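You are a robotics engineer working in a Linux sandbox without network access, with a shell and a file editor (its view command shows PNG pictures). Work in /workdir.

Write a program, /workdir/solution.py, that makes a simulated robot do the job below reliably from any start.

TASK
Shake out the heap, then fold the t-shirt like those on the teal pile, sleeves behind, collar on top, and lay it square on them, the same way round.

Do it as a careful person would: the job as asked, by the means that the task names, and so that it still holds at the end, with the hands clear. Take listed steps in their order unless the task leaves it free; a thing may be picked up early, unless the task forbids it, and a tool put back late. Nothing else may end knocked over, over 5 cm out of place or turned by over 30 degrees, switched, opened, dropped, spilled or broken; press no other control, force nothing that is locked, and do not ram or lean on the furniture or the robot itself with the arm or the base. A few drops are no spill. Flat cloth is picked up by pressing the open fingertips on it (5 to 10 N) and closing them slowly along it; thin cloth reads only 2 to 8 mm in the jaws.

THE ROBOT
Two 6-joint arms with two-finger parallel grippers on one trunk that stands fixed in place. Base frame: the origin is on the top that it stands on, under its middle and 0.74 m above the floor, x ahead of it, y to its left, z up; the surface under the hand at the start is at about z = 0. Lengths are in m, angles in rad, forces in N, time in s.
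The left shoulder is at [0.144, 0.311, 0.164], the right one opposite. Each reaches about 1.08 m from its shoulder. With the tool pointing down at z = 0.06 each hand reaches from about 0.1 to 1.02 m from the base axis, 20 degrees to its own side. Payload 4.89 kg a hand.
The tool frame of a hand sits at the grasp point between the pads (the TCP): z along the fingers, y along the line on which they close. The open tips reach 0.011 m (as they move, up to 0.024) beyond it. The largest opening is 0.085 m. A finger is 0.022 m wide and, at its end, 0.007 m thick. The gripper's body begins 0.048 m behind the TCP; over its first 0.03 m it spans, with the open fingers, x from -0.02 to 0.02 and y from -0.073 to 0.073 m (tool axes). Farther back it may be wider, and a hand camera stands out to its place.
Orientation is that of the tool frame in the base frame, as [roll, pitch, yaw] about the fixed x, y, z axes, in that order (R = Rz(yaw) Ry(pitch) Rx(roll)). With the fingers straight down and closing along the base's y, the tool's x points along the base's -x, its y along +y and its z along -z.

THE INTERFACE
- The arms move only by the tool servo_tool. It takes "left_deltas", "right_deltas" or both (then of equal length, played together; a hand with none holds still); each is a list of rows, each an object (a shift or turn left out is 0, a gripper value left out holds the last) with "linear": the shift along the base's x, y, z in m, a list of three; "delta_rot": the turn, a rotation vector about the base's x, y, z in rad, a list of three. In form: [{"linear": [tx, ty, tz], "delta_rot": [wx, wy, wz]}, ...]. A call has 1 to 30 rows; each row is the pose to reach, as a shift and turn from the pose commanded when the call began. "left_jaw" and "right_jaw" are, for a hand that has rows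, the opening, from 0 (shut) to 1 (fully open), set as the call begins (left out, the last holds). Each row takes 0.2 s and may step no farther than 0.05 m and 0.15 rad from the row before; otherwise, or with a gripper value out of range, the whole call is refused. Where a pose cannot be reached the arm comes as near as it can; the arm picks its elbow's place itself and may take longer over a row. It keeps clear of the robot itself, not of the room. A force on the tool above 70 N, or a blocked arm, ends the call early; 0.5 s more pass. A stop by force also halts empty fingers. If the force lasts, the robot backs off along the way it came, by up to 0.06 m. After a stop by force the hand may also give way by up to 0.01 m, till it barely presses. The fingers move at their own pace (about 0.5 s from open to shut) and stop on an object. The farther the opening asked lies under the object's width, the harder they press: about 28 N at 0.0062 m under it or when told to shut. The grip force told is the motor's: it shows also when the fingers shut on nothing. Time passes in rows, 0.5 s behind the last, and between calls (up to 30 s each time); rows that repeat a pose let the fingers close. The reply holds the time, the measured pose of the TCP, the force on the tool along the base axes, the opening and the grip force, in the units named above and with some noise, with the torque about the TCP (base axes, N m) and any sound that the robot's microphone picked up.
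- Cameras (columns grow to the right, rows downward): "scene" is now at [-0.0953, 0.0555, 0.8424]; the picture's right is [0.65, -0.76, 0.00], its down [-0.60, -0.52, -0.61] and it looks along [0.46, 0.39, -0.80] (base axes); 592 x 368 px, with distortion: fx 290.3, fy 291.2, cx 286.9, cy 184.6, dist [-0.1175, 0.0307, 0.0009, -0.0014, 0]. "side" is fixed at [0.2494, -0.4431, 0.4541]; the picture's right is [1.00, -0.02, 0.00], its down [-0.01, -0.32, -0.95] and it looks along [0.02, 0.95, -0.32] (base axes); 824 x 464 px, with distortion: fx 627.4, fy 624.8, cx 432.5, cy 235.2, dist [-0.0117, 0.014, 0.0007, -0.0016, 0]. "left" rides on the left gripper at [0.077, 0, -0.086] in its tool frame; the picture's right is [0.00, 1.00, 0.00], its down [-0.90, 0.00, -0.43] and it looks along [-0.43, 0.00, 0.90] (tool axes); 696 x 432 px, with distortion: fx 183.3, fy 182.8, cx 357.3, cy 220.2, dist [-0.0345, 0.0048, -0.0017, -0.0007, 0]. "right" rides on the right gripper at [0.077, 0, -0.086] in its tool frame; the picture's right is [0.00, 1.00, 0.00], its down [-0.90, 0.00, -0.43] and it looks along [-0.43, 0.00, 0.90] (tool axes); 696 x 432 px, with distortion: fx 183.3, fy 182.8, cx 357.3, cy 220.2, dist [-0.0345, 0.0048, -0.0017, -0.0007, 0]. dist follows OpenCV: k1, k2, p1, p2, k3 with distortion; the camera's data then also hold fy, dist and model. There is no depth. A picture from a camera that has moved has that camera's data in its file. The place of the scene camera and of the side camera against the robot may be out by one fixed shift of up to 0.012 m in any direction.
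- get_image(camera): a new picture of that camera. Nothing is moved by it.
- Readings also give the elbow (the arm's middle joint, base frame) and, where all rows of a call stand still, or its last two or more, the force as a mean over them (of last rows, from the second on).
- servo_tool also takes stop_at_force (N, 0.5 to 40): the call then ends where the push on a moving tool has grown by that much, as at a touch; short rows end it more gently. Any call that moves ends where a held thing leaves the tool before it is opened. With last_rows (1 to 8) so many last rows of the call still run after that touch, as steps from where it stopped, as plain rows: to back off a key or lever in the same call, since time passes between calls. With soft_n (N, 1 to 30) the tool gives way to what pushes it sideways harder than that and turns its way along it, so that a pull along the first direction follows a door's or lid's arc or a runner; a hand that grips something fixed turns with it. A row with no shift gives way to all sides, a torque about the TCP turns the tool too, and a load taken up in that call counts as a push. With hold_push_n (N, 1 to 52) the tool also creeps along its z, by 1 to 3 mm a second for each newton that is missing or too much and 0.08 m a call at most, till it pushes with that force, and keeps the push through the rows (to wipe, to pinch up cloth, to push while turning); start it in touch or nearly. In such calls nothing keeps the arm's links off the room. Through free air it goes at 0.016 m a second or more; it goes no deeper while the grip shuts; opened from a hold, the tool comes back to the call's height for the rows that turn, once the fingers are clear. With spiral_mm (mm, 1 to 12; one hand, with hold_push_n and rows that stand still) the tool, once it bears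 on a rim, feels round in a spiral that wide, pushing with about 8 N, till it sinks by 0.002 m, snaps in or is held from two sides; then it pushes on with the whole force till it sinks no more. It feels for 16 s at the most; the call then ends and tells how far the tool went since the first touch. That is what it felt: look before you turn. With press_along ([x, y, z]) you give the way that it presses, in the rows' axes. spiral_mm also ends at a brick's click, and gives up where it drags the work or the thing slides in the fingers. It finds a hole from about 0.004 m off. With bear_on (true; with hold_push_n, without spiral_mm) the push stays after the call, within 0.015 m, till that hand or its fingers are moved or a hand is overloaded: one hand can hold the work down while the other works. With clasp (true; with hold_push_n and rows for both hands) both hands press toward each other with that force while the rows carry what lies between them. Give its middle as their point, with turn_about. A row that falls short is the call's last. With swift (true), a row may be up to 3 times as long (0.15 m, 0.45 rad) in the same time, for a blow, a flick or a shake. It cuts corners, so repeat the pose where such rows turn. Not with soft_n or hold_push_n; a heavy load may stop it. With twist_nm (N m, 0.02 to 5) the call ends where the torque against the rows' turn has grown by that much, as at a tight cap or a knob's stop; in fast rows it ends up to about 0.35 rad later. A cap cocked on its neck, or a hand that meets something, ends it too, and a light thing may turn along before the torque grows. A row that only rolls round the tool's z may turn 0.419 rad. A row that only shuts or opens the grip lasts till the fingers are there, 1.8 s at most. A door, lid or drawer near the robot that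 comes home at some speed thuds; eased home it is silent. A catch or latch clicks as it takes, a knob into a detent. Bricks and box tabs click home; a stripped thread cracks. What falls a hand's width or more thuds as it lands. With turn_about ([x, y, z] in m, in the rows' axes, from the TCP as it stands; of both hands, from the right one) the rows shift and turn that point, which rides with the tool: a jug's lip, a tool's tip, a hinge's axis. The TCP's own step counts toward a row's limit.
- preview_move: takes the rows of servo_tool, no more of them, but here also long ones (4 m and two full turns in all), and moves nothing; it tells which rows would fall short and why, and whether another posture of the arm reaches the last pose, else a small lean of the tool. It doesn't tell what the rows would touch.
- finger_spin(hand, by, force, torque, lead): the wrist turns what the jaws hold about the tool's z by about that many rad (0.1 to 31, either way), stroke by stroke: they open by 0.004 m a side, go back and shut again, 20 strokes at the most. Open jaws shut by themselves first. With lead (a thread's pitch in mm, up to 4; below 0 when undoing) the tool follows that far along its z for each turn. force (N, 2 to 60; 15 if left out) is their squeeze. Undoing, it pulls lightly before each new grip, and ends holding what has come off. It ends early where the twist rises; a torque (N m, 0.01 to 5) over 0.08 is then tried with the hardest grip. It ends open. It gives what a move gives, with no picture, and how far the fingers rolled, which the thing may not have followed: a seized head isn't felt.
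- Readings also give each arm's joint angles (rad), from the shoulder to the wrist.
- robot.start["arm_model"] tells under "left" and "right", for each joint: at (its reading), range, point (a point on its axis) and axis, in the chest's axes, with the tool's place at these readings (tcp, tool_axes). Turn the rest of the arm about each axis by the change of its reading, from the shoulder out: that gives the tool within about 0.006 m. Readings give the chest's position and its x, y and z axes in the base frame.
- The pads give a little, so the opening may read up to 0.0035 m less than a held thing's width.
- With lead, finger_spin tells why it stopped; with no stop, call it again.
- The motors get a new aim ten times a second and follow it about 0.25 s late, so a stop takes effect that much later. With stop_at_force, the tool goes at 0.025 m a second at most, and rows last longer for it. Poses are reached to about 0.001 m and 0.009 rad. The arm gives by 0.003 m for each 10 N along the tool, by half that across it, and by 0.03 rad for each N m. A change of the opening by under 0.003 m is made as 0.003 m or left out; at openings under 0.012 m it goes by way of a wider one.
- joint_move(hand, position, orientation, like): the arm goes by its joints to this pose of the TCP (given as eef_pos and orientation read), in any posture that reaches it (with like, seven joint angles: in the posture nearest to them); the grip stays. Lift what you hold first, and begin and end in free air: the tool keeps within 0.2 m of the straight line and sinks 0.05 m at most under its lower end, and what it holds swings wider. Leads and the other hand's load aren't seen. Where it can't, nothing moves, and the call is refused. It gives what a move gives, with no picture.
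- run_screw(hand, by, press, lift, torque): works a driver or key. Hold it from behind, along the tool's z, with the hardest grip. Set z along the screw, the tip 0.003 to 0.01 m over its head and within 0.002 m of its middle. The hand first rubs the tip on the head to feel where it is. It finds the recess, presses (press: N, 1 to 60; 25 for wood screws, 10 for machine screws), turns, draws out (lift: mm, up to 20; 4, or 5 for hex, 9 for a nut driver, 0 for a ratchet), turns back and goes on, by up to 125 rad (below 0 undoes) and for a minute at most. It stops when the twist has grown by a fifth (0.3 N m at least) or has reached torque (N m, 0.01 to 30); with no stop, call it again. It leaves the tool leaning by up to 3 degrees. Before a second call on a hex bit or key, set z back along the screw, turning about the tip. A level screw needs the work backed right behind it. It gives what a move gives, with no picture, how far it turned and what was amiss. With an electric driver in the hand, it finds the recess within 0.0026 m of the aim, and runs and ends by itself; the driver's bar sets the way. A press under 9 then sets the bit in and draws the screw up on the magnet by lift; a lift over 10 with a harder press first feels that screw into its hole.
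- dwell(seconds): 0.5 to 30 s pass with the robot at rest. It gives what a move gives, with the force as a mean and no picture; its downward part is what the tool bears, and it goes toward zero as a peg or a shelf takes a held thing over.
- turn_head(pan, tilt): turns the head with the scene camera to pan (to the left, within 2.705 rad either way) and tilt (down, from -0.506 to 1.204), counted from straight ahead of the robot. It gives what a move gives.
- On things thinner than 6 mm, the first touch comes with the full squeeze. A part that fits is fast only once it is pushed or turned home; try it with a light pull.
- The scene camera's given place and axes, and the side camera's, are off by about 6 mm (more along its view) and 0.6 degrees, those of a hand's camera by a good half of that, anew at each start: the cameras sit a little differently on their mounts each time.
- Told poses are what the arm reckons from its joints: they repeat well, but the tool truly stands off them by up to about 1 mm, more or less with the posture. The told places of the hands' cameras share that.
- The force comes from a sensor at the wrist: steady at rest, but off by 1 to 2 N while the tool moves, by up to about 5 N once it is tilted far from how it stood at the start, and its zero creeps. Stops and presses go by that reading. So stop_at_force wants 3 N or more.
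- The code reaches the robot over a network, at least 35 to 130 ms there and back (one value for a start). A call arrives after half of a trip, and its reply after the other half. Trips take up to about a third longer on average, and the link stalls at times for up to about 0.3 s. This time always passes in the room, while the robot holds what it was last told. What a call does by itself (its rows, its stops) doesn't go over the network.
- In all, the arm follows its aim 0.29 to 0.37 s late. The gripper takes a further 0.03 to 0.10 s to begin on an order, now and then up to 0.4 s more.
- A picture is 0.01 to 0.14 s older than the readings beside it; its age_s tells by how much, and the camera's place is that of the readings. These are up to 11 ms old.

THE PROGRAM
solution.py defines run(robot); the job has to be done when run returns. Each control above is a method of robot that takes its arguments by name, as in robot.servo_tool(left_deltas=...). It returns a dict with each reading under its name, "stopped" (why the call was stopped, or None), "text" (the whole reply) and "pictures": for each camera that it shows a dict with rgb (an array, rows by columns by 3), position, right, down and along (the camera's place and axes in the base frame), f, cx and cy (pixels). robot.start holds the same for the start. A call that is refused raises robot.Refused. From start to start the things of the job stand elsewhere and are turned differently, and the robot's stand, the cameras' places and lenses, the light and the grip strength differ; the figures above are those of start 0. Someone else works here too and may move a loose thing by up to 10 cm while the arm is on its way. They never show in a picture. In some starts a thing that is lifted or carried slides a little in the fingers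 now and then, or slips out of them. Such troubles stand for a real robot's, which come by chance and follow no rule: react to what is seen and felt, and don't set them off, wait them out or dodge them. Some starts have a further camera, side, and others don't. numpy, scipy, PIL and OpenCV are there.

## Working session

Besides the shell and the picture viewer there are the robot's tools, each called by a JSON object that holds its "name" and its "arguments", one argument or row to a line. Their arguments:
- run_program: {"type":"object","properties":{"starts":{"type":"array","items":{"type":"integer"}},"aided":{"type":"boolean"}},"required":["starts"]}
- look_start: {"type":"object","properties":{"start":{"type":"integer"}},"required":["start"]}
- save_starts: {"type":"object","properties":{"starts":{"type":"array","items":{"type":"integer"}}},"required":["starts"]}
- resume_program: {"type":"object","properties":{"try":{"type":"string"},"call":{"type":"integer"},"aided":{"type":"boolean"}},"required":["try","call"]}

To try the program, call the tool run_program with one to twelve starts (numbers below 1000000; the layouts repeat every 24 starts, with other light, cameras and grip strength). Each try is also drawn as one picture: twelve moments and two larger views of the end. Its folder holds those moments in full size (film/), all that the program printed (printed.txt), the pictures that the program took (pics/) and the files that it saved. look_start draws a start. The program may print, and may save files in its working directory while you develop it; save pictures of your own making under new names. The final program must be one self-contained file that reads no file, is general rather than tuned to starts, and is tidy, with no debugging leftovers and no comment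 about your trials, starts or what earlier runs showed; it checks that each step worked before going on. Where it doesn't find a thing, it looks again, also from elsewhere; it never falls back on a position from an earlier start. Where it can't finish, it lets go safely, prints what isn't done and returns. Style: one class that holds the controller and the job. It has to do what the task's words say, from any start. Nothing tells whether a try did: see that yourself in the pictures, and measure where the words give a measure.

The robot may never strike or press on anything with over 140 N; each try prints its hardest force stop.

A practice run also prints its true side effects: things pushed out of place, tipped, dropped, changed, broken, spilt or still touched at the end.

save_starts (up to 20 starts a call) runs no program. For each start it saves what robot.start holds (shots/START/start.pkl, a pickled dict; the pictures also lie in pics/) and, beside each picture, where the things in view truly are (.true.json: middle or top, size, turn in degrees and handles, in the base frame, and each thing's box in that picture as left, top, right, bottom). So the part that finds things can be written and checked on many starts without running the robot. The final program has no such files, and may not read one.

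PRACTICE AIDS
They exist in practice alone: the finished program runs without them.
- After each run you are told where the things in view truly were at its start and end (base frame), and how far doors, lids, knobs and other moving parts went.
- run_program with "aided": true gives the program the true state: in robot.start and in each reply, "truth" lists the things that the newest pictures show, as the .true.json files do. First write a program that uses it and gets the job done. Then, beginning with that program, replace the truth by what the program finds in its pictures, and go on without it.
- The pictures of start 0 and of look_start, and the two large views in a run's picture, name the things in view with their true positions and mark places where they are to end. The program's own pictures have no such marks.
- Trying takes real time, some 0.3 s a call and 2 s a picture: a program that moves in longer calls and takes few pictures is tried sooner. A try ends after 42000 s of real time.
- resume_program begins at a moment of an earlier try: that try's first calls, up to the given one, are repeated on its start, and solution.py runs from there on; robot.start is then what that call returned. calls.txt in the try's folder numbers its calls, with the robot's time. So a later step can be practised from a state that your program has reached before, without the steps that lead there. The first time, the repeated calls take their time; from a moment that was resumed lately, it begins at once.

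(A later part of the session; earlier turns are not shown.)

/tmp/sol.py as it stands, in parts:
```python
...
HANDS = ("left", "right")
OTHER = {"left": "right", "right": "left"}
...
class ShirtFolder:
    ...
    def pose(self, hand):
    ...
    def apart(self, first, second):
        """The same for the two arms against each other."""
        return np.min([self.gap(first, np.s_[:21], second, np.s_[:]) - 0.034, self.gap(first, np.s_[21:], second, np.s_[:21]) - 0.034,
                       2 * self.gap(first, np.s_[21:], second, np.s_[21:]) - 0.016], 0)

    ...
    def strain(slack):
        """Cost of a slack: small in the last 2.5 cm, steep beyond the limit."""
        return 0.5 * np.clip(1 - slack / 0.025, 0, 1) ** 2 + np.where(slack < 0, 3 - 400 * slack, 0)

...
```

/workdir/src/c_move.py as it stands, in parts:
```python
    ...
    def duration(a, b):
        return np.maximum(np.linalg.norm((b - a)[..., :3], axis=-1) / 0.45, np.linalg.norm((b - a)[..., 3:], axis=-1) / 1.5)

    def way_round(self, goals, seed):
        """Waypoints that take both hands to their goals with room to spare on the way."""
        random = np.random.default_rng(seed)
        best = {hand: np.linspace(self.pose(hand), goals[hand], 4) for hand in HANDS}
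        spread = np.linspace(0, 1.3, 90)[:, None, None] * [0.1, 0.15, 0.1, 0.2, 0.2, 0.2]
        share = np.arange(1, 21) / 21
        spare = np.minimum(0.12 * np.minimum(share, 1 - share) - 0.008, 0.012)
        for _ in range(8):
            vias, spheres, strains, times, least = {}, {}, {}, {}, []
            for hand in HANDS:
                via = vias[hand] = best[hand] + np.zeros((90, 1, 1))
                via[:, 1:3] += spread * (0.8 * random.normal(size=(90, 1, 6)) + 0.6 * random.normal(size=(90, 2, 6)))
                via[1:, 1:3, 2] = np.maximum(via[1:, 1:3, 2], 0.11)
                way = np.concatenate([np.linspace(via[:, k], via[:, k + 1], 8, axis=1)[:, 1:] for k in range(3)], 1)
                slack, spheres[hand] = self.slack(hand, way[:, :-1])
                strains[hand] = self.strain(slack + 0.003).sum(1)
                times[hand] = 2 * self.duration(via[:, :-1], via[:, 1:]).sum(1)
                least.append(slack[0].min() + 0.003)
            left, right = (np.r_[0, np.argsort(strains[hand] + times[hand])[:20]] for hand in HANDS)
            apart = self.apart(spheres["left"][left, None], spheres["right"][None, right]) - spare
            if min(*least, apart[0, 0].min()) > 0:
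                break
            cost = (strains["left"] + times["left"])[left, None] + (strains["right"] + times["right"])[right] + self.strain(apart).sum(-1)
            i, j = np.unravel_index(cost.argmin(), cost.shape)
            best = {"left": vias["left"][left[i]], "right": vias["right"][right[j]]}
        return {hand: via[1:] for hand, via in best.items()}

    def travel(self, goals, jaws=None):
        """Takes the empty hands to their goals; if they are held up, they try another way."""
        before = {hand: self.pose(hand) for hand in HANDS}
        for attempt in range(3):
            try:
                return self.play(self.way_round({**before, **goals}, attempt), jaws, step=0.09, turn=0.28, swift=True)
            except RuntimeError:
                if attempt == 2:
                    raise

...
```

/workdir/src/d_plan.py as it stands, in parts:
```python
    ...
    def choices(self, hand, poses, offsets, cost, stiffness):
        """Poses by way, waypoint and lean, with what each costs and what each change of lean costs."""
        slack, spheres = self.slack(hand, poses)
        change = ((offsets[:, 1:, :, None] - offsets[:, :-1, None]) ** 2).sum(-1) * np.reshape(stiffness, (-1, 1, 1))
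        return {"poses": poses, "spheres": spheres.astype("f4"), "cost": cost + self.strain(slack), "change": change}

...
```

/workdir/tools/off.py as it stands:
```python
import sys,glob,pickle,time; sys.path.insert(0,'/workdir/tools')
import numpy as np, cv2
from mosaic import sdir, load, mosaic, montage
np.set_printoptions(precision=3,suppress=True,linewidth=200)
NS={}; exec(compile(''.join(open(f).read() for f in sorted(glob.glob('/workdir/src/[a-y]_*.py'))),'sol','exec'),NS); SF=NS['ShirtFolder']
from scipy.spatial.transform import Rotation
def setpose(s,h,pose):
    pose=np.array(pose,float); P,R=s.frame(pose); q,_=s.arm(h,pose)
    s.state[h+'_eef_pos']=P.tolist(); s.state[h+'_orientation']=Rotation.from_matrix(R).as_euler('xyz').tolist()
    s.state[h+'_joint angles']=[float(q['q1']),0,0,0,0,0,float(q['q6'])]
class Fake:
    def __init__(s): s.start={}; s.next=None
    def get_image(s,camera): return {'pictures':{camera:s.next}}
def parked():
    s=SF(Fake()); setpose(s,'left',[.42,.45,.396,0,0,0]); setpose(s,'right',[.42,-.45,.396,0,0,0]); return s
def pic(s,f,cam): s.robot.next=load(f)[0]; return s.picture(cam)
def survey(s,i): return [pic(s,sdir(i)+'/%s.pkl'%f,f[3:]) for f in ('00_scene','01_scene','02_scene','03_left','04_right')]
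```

```bash
cd /workdir; python3 - <<'EOF'
f='src/c_move.py'; s=open(f).read()
old=s[s.index("    def way_round"):s.index("    def travel")]
new='''    def way_round(self, goals, seed):
        """Waypoints that take both hands to their goals with room to spare, bettered in turn at random."""
        random = np.random.default_rng(seed)
        share = np.arange(1, 30) / 30
        spare = np.minimum(0.15 * np.minimum(share, 1 - share) - 0.008, 0.012)

        def rate(hand, vias):
            way = np.concatenate([np.linspace(vias[:, k], vias[:, k + 1], 11, axis=1)[:, 1:] for k in range(3)], 1)
            slack, spheres = self.slack(hand, way[:, :-1])
            return slack + 0.003, spheres

        best = {hand: np.linspace(self.pose(hand), goals[hand], 4) for hand in HANDS}
        rated = {hand: [x[0] for x in rate(hand, best[hand][None])] for hand in HANDS}
        for attempt, hand in enumerate(HANDS * 12):
            room = self.apart(rated["left"][1], rated["right"][1]) - spare
            if min(room.min(), rated["left"][0].min(), rated["right"][0].min()) > 0:
                break
            vias = best[hand] + np.zeros((120, 1, 1))
            vias[1::3, 1:3] = best[hand][np.sort(random.integers(0, 4, (40, 2)))]
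            spread = np.linspace(0, 1.4 - 0.04 * attempt, 120)[:, None, None] * [0.1, 0.15, 0.1, 0.2, 0.25, 0.25]
            vias[:, 1:3] += spread * (0.7 * random.normal(size=(120, 1, 6)) + 0.6 * random.normal(size=(120, 2, 6)))
            vias[1:, 1:3, 2] = np.maximum(vias[1:, 1:3, 2], 0.11)
            slack, spheres = rate(hand, vias)
            cost = (self.strain(slack) + self.strain(self.apart(spheres, rated[OTHER[hand]][1]) - spare)).sum(1)
            k = (cost + 3 * self.duration(vias[:, :-1], vias[:, 1:]).sum(1)).argmin()
            best[hand], rated[hand] = vias[k], (slack[k], spheres[k])
        return {hand: via[1:] for hand, via in best.items()}

'''
s=s.replace(old,new); open(f,'w').write(s)
f='src/d_plan.py'; s=open(f).read()
s=s.replace('''        change = ((offsets[:, 1:, :, None] - offsets[:, :-1, None]) ** 2).sum(-1) * np.reshape(stiffness, (-1, 1, 1))
''','''        square = ((offsets[:, 1:, :, None] - offsets[:, :-1, None]) ** 2).sum(-1)
        change = square * np.reshape(stiffness, (-1, 1, 1)) + 30 * np.maximum(square - 0.3, 0)
''')
open(f,'w').write(s)
EOF
export OMP_NUM_THREADS=1 OPENBLAS_NUM_THREADS=1; (tools/py tools/mock.py 3 13 0 2 11 12 & tools/py tools/mock.py 5 16 7 17 20 4; wait); for s in 3 13 5 16 0 7 2 11 12 17 20 4; do echo == $s $(grep -E "PLACE" /tmp/mock_start$s/log.txt)  $(grep -E "PLAN [a-z]" /tmp/mock_start$s/log.txt | awk '{print $4}');  grep NEG /tmp/mock_start$s/log.txt; done
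```

```text
3 t 118.2 cpu 29 released 5 {('fold_sides', 'free'): -0.003}
5 t 114.8 cpu 31 released 5 {('turn_over', 'work'): -0.003, ('fold_sides', 'free'): -0.015}
13 t 114.4 cpu 19 released 5 {('fold_sides', 'free'): -0.005}
16 t 112.2 cpu 34 released 5 {}
0 t 110.6 cpu 27 released 5 {}
2 t 111.4 cpu 10 released 5 {}
7 t 113.0 cpu 28 released 5 {('turn_over', 'work'): -0.002}
11 t 114.8 cpu 12 released 5 {}
17 t 111.4 cpu 12 released 5 {}
12 t 111.6 cpu 11 released 5 {}
20 t 112.6 cpu 18 released 5 {}
4 t 115.6 cpu 23 released 5 {}
== 3 PLACE (array([ 0.32, -0.16]), np.float64(2.7488935718910623)) 0.6 1.7 14.2 0.4 7.4
== 13 PLACE (array([ 0.32, -0.16]), np.float64(2.7488935718910623)) 0.9 2.0 14.3 0.9 4.7
== 5 PLACE (array([ 0.5 , -0.28]), np.float64(-2.879793265790644)) 0.8 3.3 24.8 1.0 4.8
NEG apart [ 0.056  0.079  0.108  0.131  0.131  0.112  0.101  0.097  0.053  0.035  0.03  -0.015]
== 16 PLACE (array([ 0.32, -0.22]), np.float64(2.6179938779914878)) 1.5 3.1 4.2 0.8 12.1
== 0 PLACE (array([ 0.4 , -0.02]), np.float64(-0.2617993877991527)) 2.1 0.8 0.7 0.4 12.8
== 7 PLACE (array([0.32, 0.04]), np.float64(-3.552713678800501e-15)) 1.6 1.9 1.0 0.6 12.1
== 2 PLACE (array([0.44, 0.08]), np.float64(0.39269908169872014)) 0.6 0.7 0.7 0.8 5.0
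== 11 PLACE (array([0.36, 0.16]), np.float64(0.6544984694978693)) 1.1 3.1 2.8 0.6 2.5
== 12 PLACE (array([0.44, 0.08]), np.float64(0.39269908169872014)) 0.6 0.6 0.7 0.7 3.0
== 17 PLACE (array([0.44, 0.08]), np.float64(0.39269908169872014)) 0.6 0.3 0.6 0.6 4.7
== 20 PLACE (array([0.42, 0.02]), np.float64(-1.1780972450961746)) 2.2 1.7 0.1 0.1 5.7
== 4 PLACE (array([ 0.4 , -0.02]), np.float64(-1.0471975511966)) 3.7 0.1 0.1 0.1 4.9
```

```bash
cd /workdir; cat src/*.py > solution.py; python3 -c "import ast;ast.parse(open('solution.py').read())"; cp -r src old/src022
```

```text
(no output)
```

{"name": "run_program", "arguments": {
  "starts": [2,7,11,12,17,20,0,4,3,13,16,5]
}}

```text
start 2: the program ran to its end; ended at 171 s after 83 calls; force stops 0; side effects: snow tee is still touched; picture: runs/022_start2/film.png
truly, at the start (base frame, m): snowflake t-shirt middle [0.294, 0.233, 0.032], its own corners (two of the hem, then the upper outer ends) [[0.22, 0.261, 0.001], [0.29, 0.239, 0.001], [0.3, 0.123, 0.001], [0.275, 0.326, 0.001]], the middle of its top edge [0.362, 0.179, 0.005], 21% lying open; mailer leaflet middle [0.619, 0.88, 0.113], turned -90.0 degrees
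truly, at the end (base frame, m): snowflake t-shirt middle [0.14, -0.185, 0.062], its own corners (two of the hem, then the upper outer ends) [[0.262, -0.17, 0.007], [0.204, -0.335, 0.019], [0.116, -0.217, 0.051], [0.114, -0.083, 0.031]], the middle of its top edge [0.218, -0.194, 0.124], 28% lying open; folded teal t-shirt middle [0.124, -0.202, 0.031], turned -110.0 degrees; folded teal t-shirt middle [0.13, -0.202, 0.01], turned -111.0 degrees

start 7: the program ran to its end; ended at 112 s after 40 calls; force stops 0; side effects: snow tee is still touched; picture: runs/022_start7/film.png
truly, at the start (base frame, m): snowflake t-shirt middle [0.233, 0.229, 0.032], its own corners (two of the hem, then the upper outer ends) [[0.155, 0.245, 0.001], [0.228, 0.234, 0.001], [0.256, 0.121, 0.001], [0.199, 0.318, 0.001]], the middle of its top edge [0.309, 0.186, 0.005], 21% lying open
truly, at the end (base frame, m): snowflake t-shirt middle [0.27, 0.118, 0.005], its own corners (two of the hem, then the upper outer ends) [[0.32, 0.359, 0.013], [0.06, 0.175, 0.019], [0.125, -0.086, 0.008], [0.451, 0.129, 0.001]], the middle of its top edge [0.367, -0.037, 0.002], 85% lying open; folded teal t-shirt middle [0.002, -0.189, 0.01], turned -78.0 degrees; folded teal t-shirt middle [-0.006, -0.198, 0.031], turned -77.0 degrees
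Not done: the left hand fell short of its goal

start 11: the program ran to its end; ended at 163 s after 83 calls; force stops 0; side effects: none; picture: runs/022_start11/film.png
truly, at the start (base frame, m): snowflake t-shirt middle [0.319, 0.317, 0.032], its own corners (two of the hem, then the upper outer ends) [[0.242, 0.296, 0.001], [0.312, 0.319, 0.001], [0.387, 0.23, 0.001], [0.25, 0.381, 0.001]], the middle of its top edge [0.406, 0.311, 0.005], 20% lying open
truly, at the end (base frame, m): snowflake t-shirt middle [0.135, -0.167, 0.056], its own corners (two of the hem, then the upper outer ends) [[0.254, -0.12, 0.031], [0.224, -0.232, 0.057], [0.117, -0.219, 0.05], [0.115, -0.089, 0.056]], the middle of its top edge [0.227, -0.157, 0.043], 29% lying open; folded teal t-shirt middle [0.136, -0.17, 0.031], turned -93.0 degrees; folded teal t-shirt middle [0.143, -0.173, 0.01], turned -95.0 degrees

start 12: the program ran to its end; ended at 49 s after 25 calls; force stops 0; side effects: none; picture: runs/022_start12/film.png
truly, at the start (base frame, m): snowflake t-shirt middle [0.321, 0.225, 0.032], its own corners (two of the hem, then the upper outer ends) [[0.242, 0.224, 0.001], [0.315, 0.229, 0.001], [0.366, 0.124, 0.001], [0.27, 0.305, 0.001]], the middle of its top edge [0.404, 0.198, 0.005], 21% lying open
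truly, at the end (base frame, m): snowflake t-shirt middle [0.486, -0.185, 0.018], its own corners (two of the hem, then the upper outer ends) [[0.304, -0.245, 0.005], [0.421, -0.224, 0.049], [0.656, -0.057, 0.008], [0.401, -0.216, 0.001]], the middle of its top edge [0.441, -0.167, 0.037], 31% lying open
Not done: a move was stopped: stopped in row 17 (left hand): the held thing left the tool; the commanded pose is now the measured one

start 17: the program ran to its end; ended at 189 s after 86 calls; force stops 0; side effects: snow tee is still touched; picture: runs/022_start17/film.png
truly, at the start (base frame, m): snowflake t-shirt middle [0.28, 0.212, 0.032], its own corners (two of the hem, then the upper outer ends) [[0.203, 0.23, 0.001], [0.275, 0.217, 0.001], [0.3, 0.104, 0.001], [0.249, 0.301, 0.001]], the middle of its top edge [0.355, 0.166, 0.005], 21% lying open
truly, at the end (base frame, m): snowflake t-shirt middle [0.115, -0.216, 0.059], its own corners (two of the hem, then the upper outer ends) [[0.244, -0.163, 0.02], [0.161, -0.313, 0.025], [0.048, -0.266, 0.057], [0.093, -0.225, 0.047]], the middle of its top edge [0.181, -0.193, 0.065], 26% lying open; folded teal t-shirt middle [0.105, -0.204, 0.031], turned -93.0 degrees; folded teal t-shirt middle [0.112, -0.206, 0.01], turned -94.0 degrees

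start 20: the program ran to its end; ended at 177 s after 79 calls; force stops 0; side effects: none; picture: runs/022_start20/film.png
truly, at the start (base frame, m): snowflake t-shirt middle [0.339, 0.298, 0.032], its own corners (two of the hem, then the upper outer ends) [[0.26, 0.29, 0.001], [0.333, 0.301, 0.001], [0.393, 0.201, 0.001], [0.281, 0.372, 0.001]], the middle of its top edge [0.424, 0.278, 0.005], 21% lying open; mailer leaflet middle [0.618, 0.88, 0.113], turned -90.0 degrees
truly, at the end (base frame, m): snowflake t-shirt middle [0.089, -0.186, 0.056], its own corners (two of the hem, then the upper outer ends) [[0.211, -0.18, 0.054], [0.162, -0.269, 0.046], [0.078, -0.225, 0.057], [0.089, -0.113, 0.058]], the middle of its top edge [0.184, -0.232, 0.048], 29% lying open; folded teal t-shirt middle [0.125, -0.197, 0.031], turned -115.0 degrees; folded teal t-shirt middle [0.13, -0.194, 0.01], turned -116.0 degrees
Not done: the left hand fell short of its goal

start 0: the program ran to its end; ended at 172 s after 83 calls; force stops 0; side effects: none; picture: runs/022_start0/film.png
truly, at the start (base frame, m): snowflake t-shirt middle [0.263, 0.258, 0.032], its own corners (two of the hem, then the upper outer ends) [[0.184, 0.251, 0.001], [0.256, 0.262, 0.001], [0.316, 0.162, 0.001], [0.205, 0.333, 0.001]], the middle of its top edge [0.347, 0.239, 0.005], 21% lying open; mailer leaflet middle [0.569, 0.83, 0.113], turned -90.0 degrees
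truly, at the end (base frame, m): snowflake t-shirt middle [0.041, -0.208, 0.057], its own corners (two of the hem, then the upper outer ends) [[0.123, -0.192, 0.043], [0.122, -0.312, 0.059], [0.069, -0.273, 0.059], [0.061, -0.187, 0.055]], the middle of its top edge [0.148, -0.202, 0.045], 28% lying open; folded teal t-shirt middle [0.036, -0.206, 0.031], turned -94.0 degrees; folded teal t-shirt middle [0.043, -0.209, 0.01], turned -95.0 degrees

start 4: the program ran to its end; ended at 166 s after 83 calls; force stops 0; side effects: none; picture: runs/022_start4/film.png
truly, at the start (base frame, m): snowflake t-shirt middle [0.305, 0.615, 0.032], its own corners (two of the hem, then the upper outer ends) [[0.234, 0.579, 0.001], [0.297, 0.615, 0.001], [0.39, 0.544, 0.001], [0.224, 0.663, 0.001]], the middle of its top edge [0.391, 0.628, 0.005], 21% lying open
truly, at the end (base frame, m): snowflake t-shirt middle [0.079, 0.204, 0.062], its own corners (two of the hem, then the upper outer ends) [[0.23, 0.248, 0.005], [0.171, 0.156, 0.051], [0.048, 0.168, 0.059], [0.056, 0.173, 0.074]], the middle of its top edge [0.09, 0.165, 0.086], 24% lying open; folded teal t-shirt middle [0.077, 0.202, 0.031], turned -96.0 degrees; folded teal t-shirt middle [0.084, 0.198, 0.01], turned -98.0 degrees
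Not done: the left hand fell short of its goal

start 3: the program ran to its end; ended at 183 s after 87 calls; force stops 0; side effects: none; picture: runs/022_start3/film.png
truly, at the start (base frame, m): snowflake t-shirt middle [0.278, -0.302, 0.032], its own corners (two of the hem, then the upper outer ends) [[0.353, -0.33, 0.001], [0.283, -0.308, 0.001], [0.273, -0.192, 0.001], [0.297, -0.395, 0.001]], the middle of its top edge [0.211, -0.247, 0.005], 20% lying open; folded teal t-shirt middle [0.386, 0.198, 0.031], turned 81.0 degrees; folded teal t-shirt middle [0.379, 0.205, 0.01], turned 80.0 degrees
truly, at the end (base frame, m): snowflake t-shirt middle [0.397, 0.21, 0.057], its own corners (two of the hem, then the upper outer ends) [[0.324, 0.132, 0.049], [0.337, 0.3, 0.011], [0.404, 0.245, 0.057], [0.433, 0.17, 0.048]], the middle of its top edge [0.297, 0.205, 0.043], 27% lying open; folded teal t-shirt middle [0.386, 0.198, 0.031], turned 81.0 degrees; folded teal t-shirt middle [0.379, 0.205, 0.01], turned 80.0 degrees

start 13: the program ran to its end; ended at 46 s after 25 calls; force stops 0; side effects: none; picture: runs/022_start13/film.png
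truly, at the start (base frame, m): snowflake t-shirt middle [0.231, -0.241, 0.032], its own corners (two of the hem, then the upper outer ends) [[0.305, -0.271, 0.001], [0.236, -0.247, 0.001], [0.228, -0.131, 0.001], [0.249, -0.334, 0.001]], the middle of its top edge [0.165, -0.185, 0.005], 21% lying open; folded teal t-shirt middle [0.416, 0.19, 0.031], turned 87.0 degrees; folded teal t-shirt middle [0.408, 0.192, 0.01], turned 85.0 degrees
truly, at the end (base frame, m): snowflake t-shirt middle [0.43, 0.046, 0.019], its own corners (two of the hem, then the upper outer ends) [[0.643, 0.013, -0.009], [0.48, 0.072, 0.015], [0.208, 0.1, 0.016], [0.601, 0.016, -0.008]], the middle of its top edge [0.4, -0.045, 0.002], 35% lying open; folded teal t-shirt middle [0.408, 0.192, 0.031], turned 76.0 degrees; folded teal t-shirt middle [0.407, 0.193, 0.01], turned 84.0 degrees
Not done: a move was stopped: stopped in row 20 (right hand): the held thing left the tool; the commanded pose is now the measured one

start 16: the program ran to its end; ended at 181 s after 83 calls; force stops 0; side effects: none; picture: runs/022_start16/film.png
truly, at the start (base frame, m): snowflake t-shirt middle [0.252, -0.312, 0.032], its own corners (two of the hem, then the upper outer ends) [[0.328, -0.289, 0.001], [0.26, -0.314, 0.001], [0.181, -0.228, 0.001], [0.324, -0.374, 0.001]], the middle of its top edge [0.165, -0.309, 0.005], 20% lying open; folded teal t-shirt middle [0.377, 0.182, 0.031], turned 75.0 degrees; folded teal t-shirt middle [0.371, 0.185, 0.01], turned 74.0 degrees
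truly, at the end (base frame, m): snowflake t-shirt middle [0.382, 0.189, 0.055], its own corners (two of the hem, then the upper outer ends) [[0.251, 0.169, 0.047], [0.306, 0.301, 0.027], [0.431, 0.299, 0.007], [0.43, 0.159, 0.047]], the middle of its top edge [0.297, 0.217, 0.058], 28% lying open; folded teal t-shirt middle [0.377, 0.182, 0.031], turned 75.0 degrees; folded teal t-shirt middle [0.371, 0.185, 0.01], turned 74.0 degrees

start 5: the program ran to its end; ended at 176 s after 83 calls; force stops 0; side effects: none; picture: runs/022_start5/film.png
truly, at the start (base frame, m): snowflake t-shirt middle [0.477, -0.385, 0.032], its own corners (two of the hem, then the upper outer ends) [[0.529, -0.324, 0.002], [0.484, -0.382, 0.001], [0.372, -0.351, 0.001], [0.571, -0.399, 0.001]], the middle of its top edge [0.402, -0.429, 0.005], 21% lying open; folded teal t-shirt middle [0.327, 0.027, 0.031], turned 124.0 degrees; folded teal t-shirt middle [0.319, 0.026, 0.01], turned 123.0 degrees
truly, at the end (base frame, m): snowflake t-shirt middle [0.329, 0.026, 0.059], its own corners (two of the hem, then the upper outer ends) [[0.287, -0.078, 0.047], [0.243, -0.015, 0.058], [0.316, 0.039, 0.053], [0.356, 0.032, 0.053]], the middle of its top edge [0.24, -0.028, 0.067], 25% lying open; folded teal t-shirt middle [0.322, 0.026, 0.031], turned 127.0 degrees; folded teal t-shirt middle [0.313, 0.025, 0.01], turned 125.0 degrees
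```

```bash
cd /workdir; for s in 2 7 11 12 17 20 0 4 3 13 16 5; do echo "=== $s $(grep VARIANT runs/022_start$s/log.txt)"; grep -E "^(FAIL|PINCH|HEM|FLAT|PLAN [a-z]|BOX stack.*0\.[34][0-9]* *, 0)" runs/022_start$s/log.txt | cut -c1-200; done
```

```text
=== 2 VARIANT {'hem': 'plain', 'half': 0.092, 'depth': 0.017, 'lift': True, 'taper': 0.0}
HEM [0.138 0.611] print 0.0001 cut 0.00 area 0.029 length 0.171
PLAN shake_out cost 0.6 apart 0.058
PINCH shake_out [0.0067, 0.0065]
HEM [-2.902  0.989] print 0.0022 cut 0.00 area 0.097 length 0.313
PLAN turn_over cost 0.5 apart 0.117
PINCH turn_over [0.0048, 0.0036]
HEM [0.418 0.997] print 0.0001 cut 0.00 area 0.122 length 0.403
FLAT (array([0.456, 0.084]), np.float64(0.3969184055242894), np.float64(0.39657082843886565))
PLAN fold_sides cost 0.3 apart 0.030
PINCH fold_sides [0.0065, 0.004]
PLAN fold_sides cost 1.0 apart 0.028
PINCH fold_sides [0.0053, 0.006]
BOX stack {'centre': array([0.482, 0.086]), 'heading': np.float64(0.3671738477832916), 'size': array([0.429, 0.178])}
PLAN stack cost 5.5 apart 0.008
PINCH stack [0.0036, 0.0032]
=== 7 VARIANT {'hem': 'slide', 'half': 0.086, 'depth': 0.017, 'lift': False, 'taper': 0.006}
HEM [0.298 0.615] print 0.0001 cut 0.00 area 0.029 length 0.171
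PLAN shake_out cost 3.3 apart 0.017
PINCH shake_out [0.0061, 0.0065]
HEM [-0.382  0.982] print 0.0004 cut 0.00 area 0.083 length 0.296
PLAN turn_over cost 2.0 apart 0.019
PINCH turn_over [0.0036, 0.004]
FAIL turn_over 109.3 the left hand fell short of its goal
FAIL spread_out 109.3 the left hand fell short of its goal
=== 11 VARIANT {'hem': 'across', 'half': 0.092, 'depth': 0.028, 'lift': False, 'taper': 0.0}
HEM [0.738 0.621] print 0.0001 cut 0.00 area 0.030 length 0.172
PLAN shake_out cost 0.8 apart 0.038
PINCH shake_out [0.0072, 0.0046]
HEM [-2.982  0.988] print 0.0019 cut 0.00 area 0.094 length 0.314
PLAN turn_over cost 3.4 apart 0.148
PINCH turn_over [0.0061, 0.0042]
HEM [0.818 0.989] print 0.0001 cut 0.00 area 0.125 length 0.394
FLAT (array([0.43 , 0.108]), np.float64(0.8864824139138288), np.float64(0.39105949941336543))
PLAN fold_sides cost 0.5 apart 0.015
PINCH fold_sides [0.0061, 0.0034]
PLAN fold_sides cost 0.0 apart 0.060
PINCH fold_sides [0.0053, 0.0049]
BOX stack {'centre': array([0.445, 0.117]), 'heading': np.float64(0.837483735365), 'size': array([0.404, 0.175])}
PLAN stack cost 4.0 apart 0.008
PINCH stack [0.0034, 0.0049]
=== 12 VARIANT {'hem': 'plain', 'half': 0.086, 'depth': 0.028, 'lift': True, 'taper': 0.006}
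HEM [0.498 0.618] print 0.0001 cut 0.00 area 0.030 length 0.171
PLAN shake_out cost 0.6 apart 0.072
PINCH shake_out [0.0071, 0.0057]
FAIL shake_out 43.1 a move was stopped: stopped in row 17 (left hand): the held thing left the tool; the commanded pose is now the measured one
FAIL spread_out 43.1 a move was stopped: stopped in row 17 (left hand): the held thing left the tool; the commanded pose is now the measured one
=== 17 VARIANT {'hem': 'slide', 'half': 0.092, 'depth': 0.017, 'lift': True, 'taper': 0.0}
HEM [0.258 0.611] print 0.0001 cut 0.00 area 0.029 length 0.171
PLAN shake_out cost 1.2 apart 0.051
PINCH shake_out [0.006, 0.0041]
HEM [-2.502  0.986] print 0.0021 cut 0.00 area 0.097 length 0.305
PLAN turn_over cost 0.2 apart 0.060
PINCH turn_over [0.0048, 0.0043]
HEM [1.138 0.995] print 0.0001 cut 0.00 area 0.142 length 0.433
FLAT (array([0.431, 0.084]), np.float64(1.1568206811899084), np.float64(0.42922605906238337))
PLAN fold_sides cost 0.0 apart 0.071
PINCH fold_sides [0.0036, 0.0041]
PLAN fold_sides cost 0.1 apart 0.119
PINCH fold_sides [0.0043, 0.0029]
BOX stack {'centre': array([0.448, 0.083]), 'heading': np.float64(1.152571911312199), 'size': array([0.429, 0.171])}
PLAN stack cost 12.0 apart -0.003
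PINCH stack [0.0036, 0.0043]
=== 20 VARIANT {'hem': 'across', 'half': 0.086, 'depth': 0.017, 'lift': False, 'taper': 0.006}
HEM [0.578 0.622] print 0.0001 cut 0.00 area 0.030 length 0.173
PLAN shake_out cost 2.3 apart 0.047
PINCH shake_out [0.0072, 0.0068]
HEM [2.338 0.989] print 0.0021 cut 0.00 area 0.098 length 0.319
PLAN turn_over cost 1.7 apart 0.061
PINCH turn_over [0.0036, 0.0065]
HEM [-0.902  0.991] print 0.0001 cut 0.00 area 0.130 length 0.416
FLAT (array([0.36 , 0.047]), np.float64(-0.9061210316751943), np.float64(0.40871298366123476))
PLAN fold_sides cost 0.1 apart 0.073
PINCH fold_sides [0.0068, 0.0065]
PLAN fold_sides cost 0.0 apart 0.117
PINCH fold_sides [0.004, 0.0068]
BOX stack {'centre': array([0.362, 0.032]), 'heading': np.float64(-0.9707461192046659), 'size': array([0.422, 0.183])}
PLAN stack cost 19.5 apart 0.008
PINCH stack [0.0044, 0.0025]
FAIL stack 174.3 the left hand fell short of its goal
=== 0 VARIANT {'hem': 'plain', 'half': 0.092, 'depth': 0.028, 'lift': False, 'taper': 0.0}
HEM [0.578 0.602] print 0.0001 cut 0.00 area 0.029 length 0.171
PLAN shake_out cost 1.6 apart 0.029
PINCH shake_out [0.0043, 0.0059]
HEM [3.138 0.977] print 0.0020 cut 0.00 area 0.088 length 0.324
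PLAN turn_over cost 0.4 apart 0.123
PINCH turn_over [0.0043, 0.0059]
HEM [0.138 0.991] print 0.0001 cut 0.00 area 0.122 length 0.401
FLAT (array([0.37 , 0.038]), np.float64(0.11972459657934156), np.float64(0.3952759296468105))
PLAN fold_sides cost 0.0 apart 0.036
PINCH fold_sides [0.0068, 0.0065]
PLAN fold_sides cost 0.2 apart 0.023
PINCH fold_sides [0.0065, 0.0059]
BOX stack {'centre': array([0.399, 0.038]), 'heading': np.float64(0.08620555908996977), 'size': array([0.417, 0.171])}
PLAN stack cost 14.6 apart 0.005
PINCH stack [0.0047, 0.0043]
=== 4 VARIANT {'hem': 'slide', 'half': 0.086, 'depth': 0.028, 'lift': True, 'taper': 0.006}
HEM [0.938 0.614] print 0.0001 cut 0.00 area 0.029 length 0.172
PLAN shake_out cost 3.6 apart 0.023
PINCH shake_out [0.0061, 0.0029]
HEM [3.018 0.987] print 0.0023 cut 0.13 area 0.094 length 0.309
PLAN turn_over cost 0.4 apart 0.113
PINCH turn_over [0.0036, 0.0036]
HEM [-0.422  0.993] print 0.0001 cut 0.02 area 0.136 length 0.414
FLAT (array([ 0.43 , -0.073]), np.float64(-0.40109079268961384), np.float64(0.41056218787871174))
PLAN fold_sides cost 0.7 apart 0.045
PINCH fold_sides [0.0036, 0.004]
PLAN fold_sides cost 0.1 apart 0.034
PINCH fold_sides [0.0032, 0.0061]
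BOX stack {'centre': array([ 0.439, -0.092]), 'heading': np.float64(-0.4032814186062627), 'size': array([0.423, 0.155])}
PLAN stack cost 7.4 apart 0.002
PINCH stack [0.0044, 0.0032]
FAIL stack 161.4 the left hand fell short of its goal
=== 3 VARIANT {'hem': 'across', 'half': 0.092, 'depth': 0.017, 'lift': True, 'taper': 0.0}
HEM [0.298 0.609] print 0.0001 cut 0.00 area 0.028 length 0.160
PLAN shake_out cost 0.5 apart 0.019
PINCH shake_out [0.0048, 0.0048]
HEM [0.658 0.965] print 0.0018 cut 0.08 area 0.075 length 0.321
PLAN turn_over cost 4.7 apart 0.016
PINCH turn_over [0.0036, 0.0039]
HEM [2.618 0.992] print 0.0001 cut 0.05 area 0.127 length 0.407
FLAT (array([ 0.309, -0.21 ]), np.float64(2.6351015054095304), np.float64(0.3931599531135708))
PLAN fold_sides cost 5.0 apart 0.005
PINCH fold_sides [0.0033, 0.0021]
PLAN fold_sides cost 0.6 apart 0.015
PINCH fold_sides [0.0048, 0.0036]
BOX stack {'centre': array([0.387, 0.204]), 'heading': np.float64(1.4288992423318942), 'size': array([0.186, 0.223])}
BOX stack {'centre': array([0.387, 0.204]), 'heading': np.float64(2.999695569126791), 'size': array([0.223, 0.186])}
BOX stack {'centre': array([ 0.315, -0.203]), 'heading': np.float64(2.640579281669102), 'size': array([0.388, 0.177])}
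PLAN stack cost 6.5 apart 0.016
PINCH stack [0.0045, 0.0045]
=== 13 VARIANT {'hem': 'plain', 'half': 0.086, 'depth': 0.017, 'lift': False, 'taper': 0.006}
HEM [0.298 0.605] print 0.0001 cut 0.00 area 0.028 length 0.159
PLAN shake_out cost 1.5 apart 0.047
PINCH shake_out [0.0048, 0.0055]
FAIL shake_out 41.0 a move was stopped: stopped in row 20 (right hand): the held thing left the tool; the commanded pose is now the measured one
FAIL spread_out 41.0 a move was stopped: stopped in row 20 (right hand): the held thing left the tool; the commanded pose is now the measured one
=== 16 VARIANT {'hem': 'slide', 'half': 0.092, 'depth': 0.028, 'lift': False, 'taper': 0.0}
HEM [0.898 0.626] print 0.0001 cut 0.00 area 0.030 length 0.172
PLAN shake_out cost 2.1 apart 0.016
PINCH shake_out [0.0045, 0.0059]
HEM [0.978 0.959] print 0.0015 cut 0.04 area 0.077 length 0.307
PLAN turn_over cost 4.6 apart 0.018
PINCH turn_over [0.0036, 0.0048]
HEM [2.538 0.995] print 0.0001 cut 0.00 area 0.142 length 0.437
FLAT (array([ 0.285, -0.155]), np.float64(2.56119892840462), np.float64(0.4304818444544981))
PLAN fold_sides cost 2.6 apart 0.004
PINCH fold_sides [0.0036, 0.0039]
PLAN fold_sides cost 0.4 apart 0.020
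PINCH fold_sides [0.0053, 0.0039]
BOX stack {'centre': array([0.382, 0.186]), 'heading': np.float64(1.3258177307567967), 'size': array([0.186, 0.223])}
BOX stack {'centre': array([0.382, 0.186]), 'heading': np.float64(2.896614057551693), 'size': array([0.223, 0.186])}
BOX stack {'centre': array([ 0.292, -0.15 ]), 'heading': np.float64(2.5238368855453612), 'size': array([0.441, 0.175])}
PLAN stack cost 5.8 apart 0.018
PINCH stack [0.0025, 0.0039]
=== 5 VARIANT {'hem': 'across', 'half': 0.086, 'depth': 0.028, 'lift': True, 'taper': 0.006}
HEM [1.458 0.618] print 0.0001 cut 0.00 area 0.029 length 0.165
PLAN shake_out cost 0.9 apart 0.023
PINCH shake_out [0.0036, 0.0064]
HEM [0.978 0.987] print 0.0020 cut 0.00 area 0.094 length 0.340
PLAN turn_over cost 4.1 apart 0.010
PINCH turn_over [0.0032, 0.0064]
HEM [-2.942  0.957] print 0.0003 cut 0.00 area 0.123 length 0.406
FLAT (array([ 0.513, -0.308]), np.float64(-2.915875992277696), np.float64(0.39509516238704906))
PLAN fold_sides cost 8.2 apart 0.002
PINCH fold_sides [0.0076, 0.0048]
PLAN fold_sides cost 0.9 apart 0.023
PINCH fold_sides [0.006, 0.0036]
BOX stack {'centre': array([0.333, 0.027]), 'heading': np.float64(0.6202494189311275), 'size': array([0.221, 0.184])}
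BOX stack {'centre': array([0.333, 0.027]), 'heading': np.float64(-2.5213432346586657), 'size': array([0.221, 0.184])}
BOX stack {'centre': array([ 0.49 , -0.307]), 'heading': np.float64(-2.944197089643275), 'size': array([0.417, 0.171])}
PLAN stack cost 3.9 apart 0.015
PINCH stack [0.0041, 0.0043]
```

```bash
cd /workdir; ls runs/022_start11; R=0.22 Z=0.045 SKIP=1 tools/py tools/v.py 022 all 400 4 check_look
```

```text
00_survey_scene.pkl
01_survey_scene.pkl
02_survey_scene.pkl
03_survey_look.pkl
04_survey_look.pkl
05_survey_look.pkl
06_survey_look.pkl
07_spread_out_look.pkl
08_spread_out_look.pkl
09_spread_out_look.pkl
10_fold_sides_look.pkl
11_stack_look.pkl
12_stack_look.pkl
13_stack_hangsi.pkl
14_stack_hangsc.pkl
15_stack_hangle.pkl
16_stack_hangri.pkl
17_stack_midsi.pkl
18_stack_midsc.pkl
19_stack_downsi.pkl
20_stack_downle.pkl
21_stack_downri.pkl
22_check_look.pkl
calls.txt
film
film.png
log.txt
pics
printed.txt
solution.py
```

View /workdir/view/a.png

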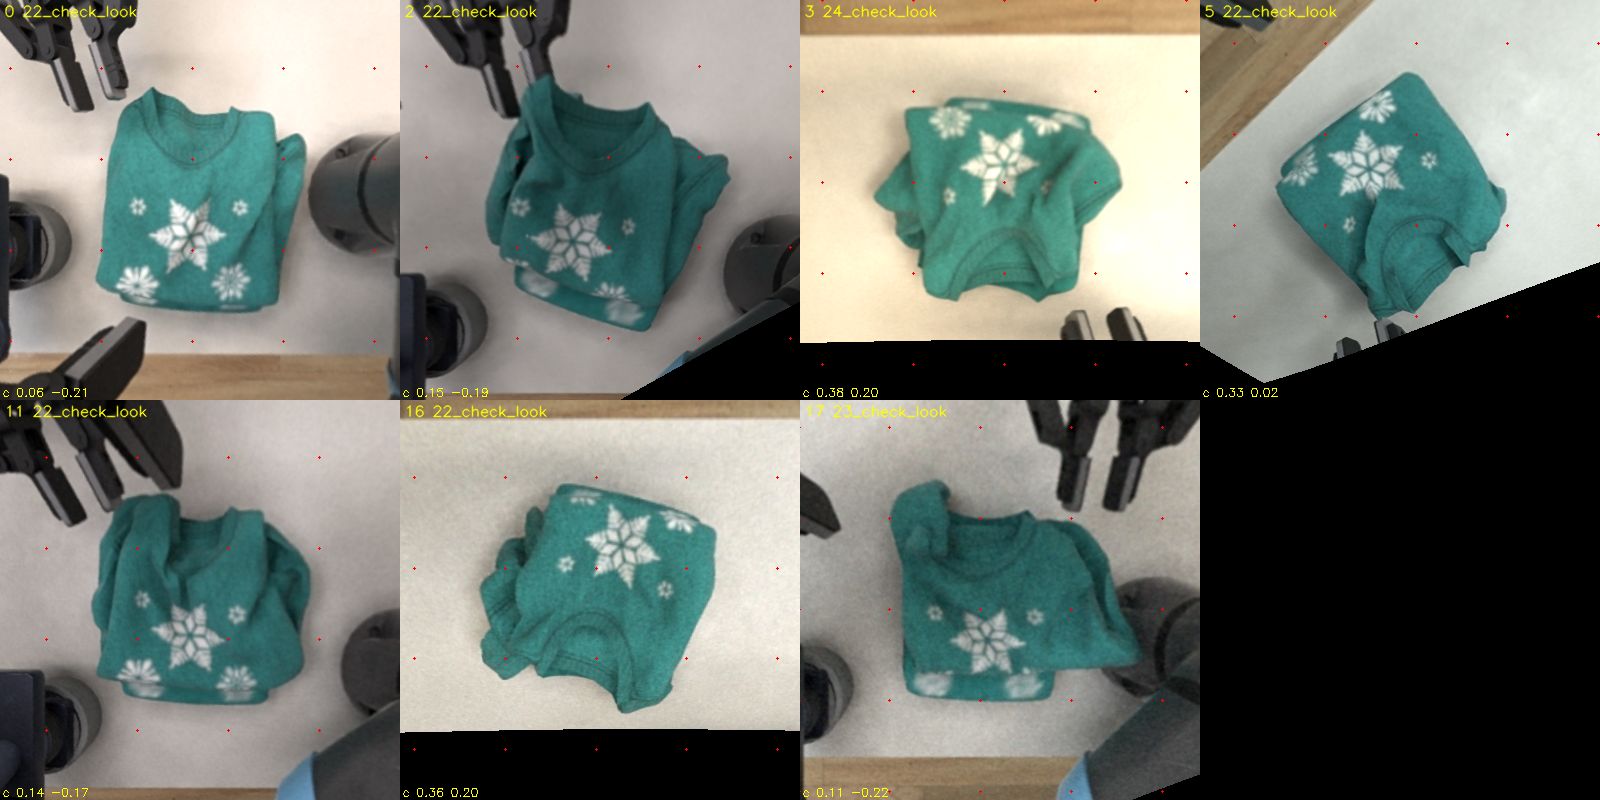

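```bash
cd /workdir; R=0.3 tools/py tools/v.py 022 0,2,11,17,20 380 4 spread_out_look#1 spread_out_look#-1 fold_sides_look#-1 stack_look#-1; O=b R=0.3 tools/py tools/v.py 022 4,3,16,5,7 380 4 spread_out_look#1 spread_out_look#-1 fold_sides_look#-1 stack_look#-1
```

```text
(no output)
```

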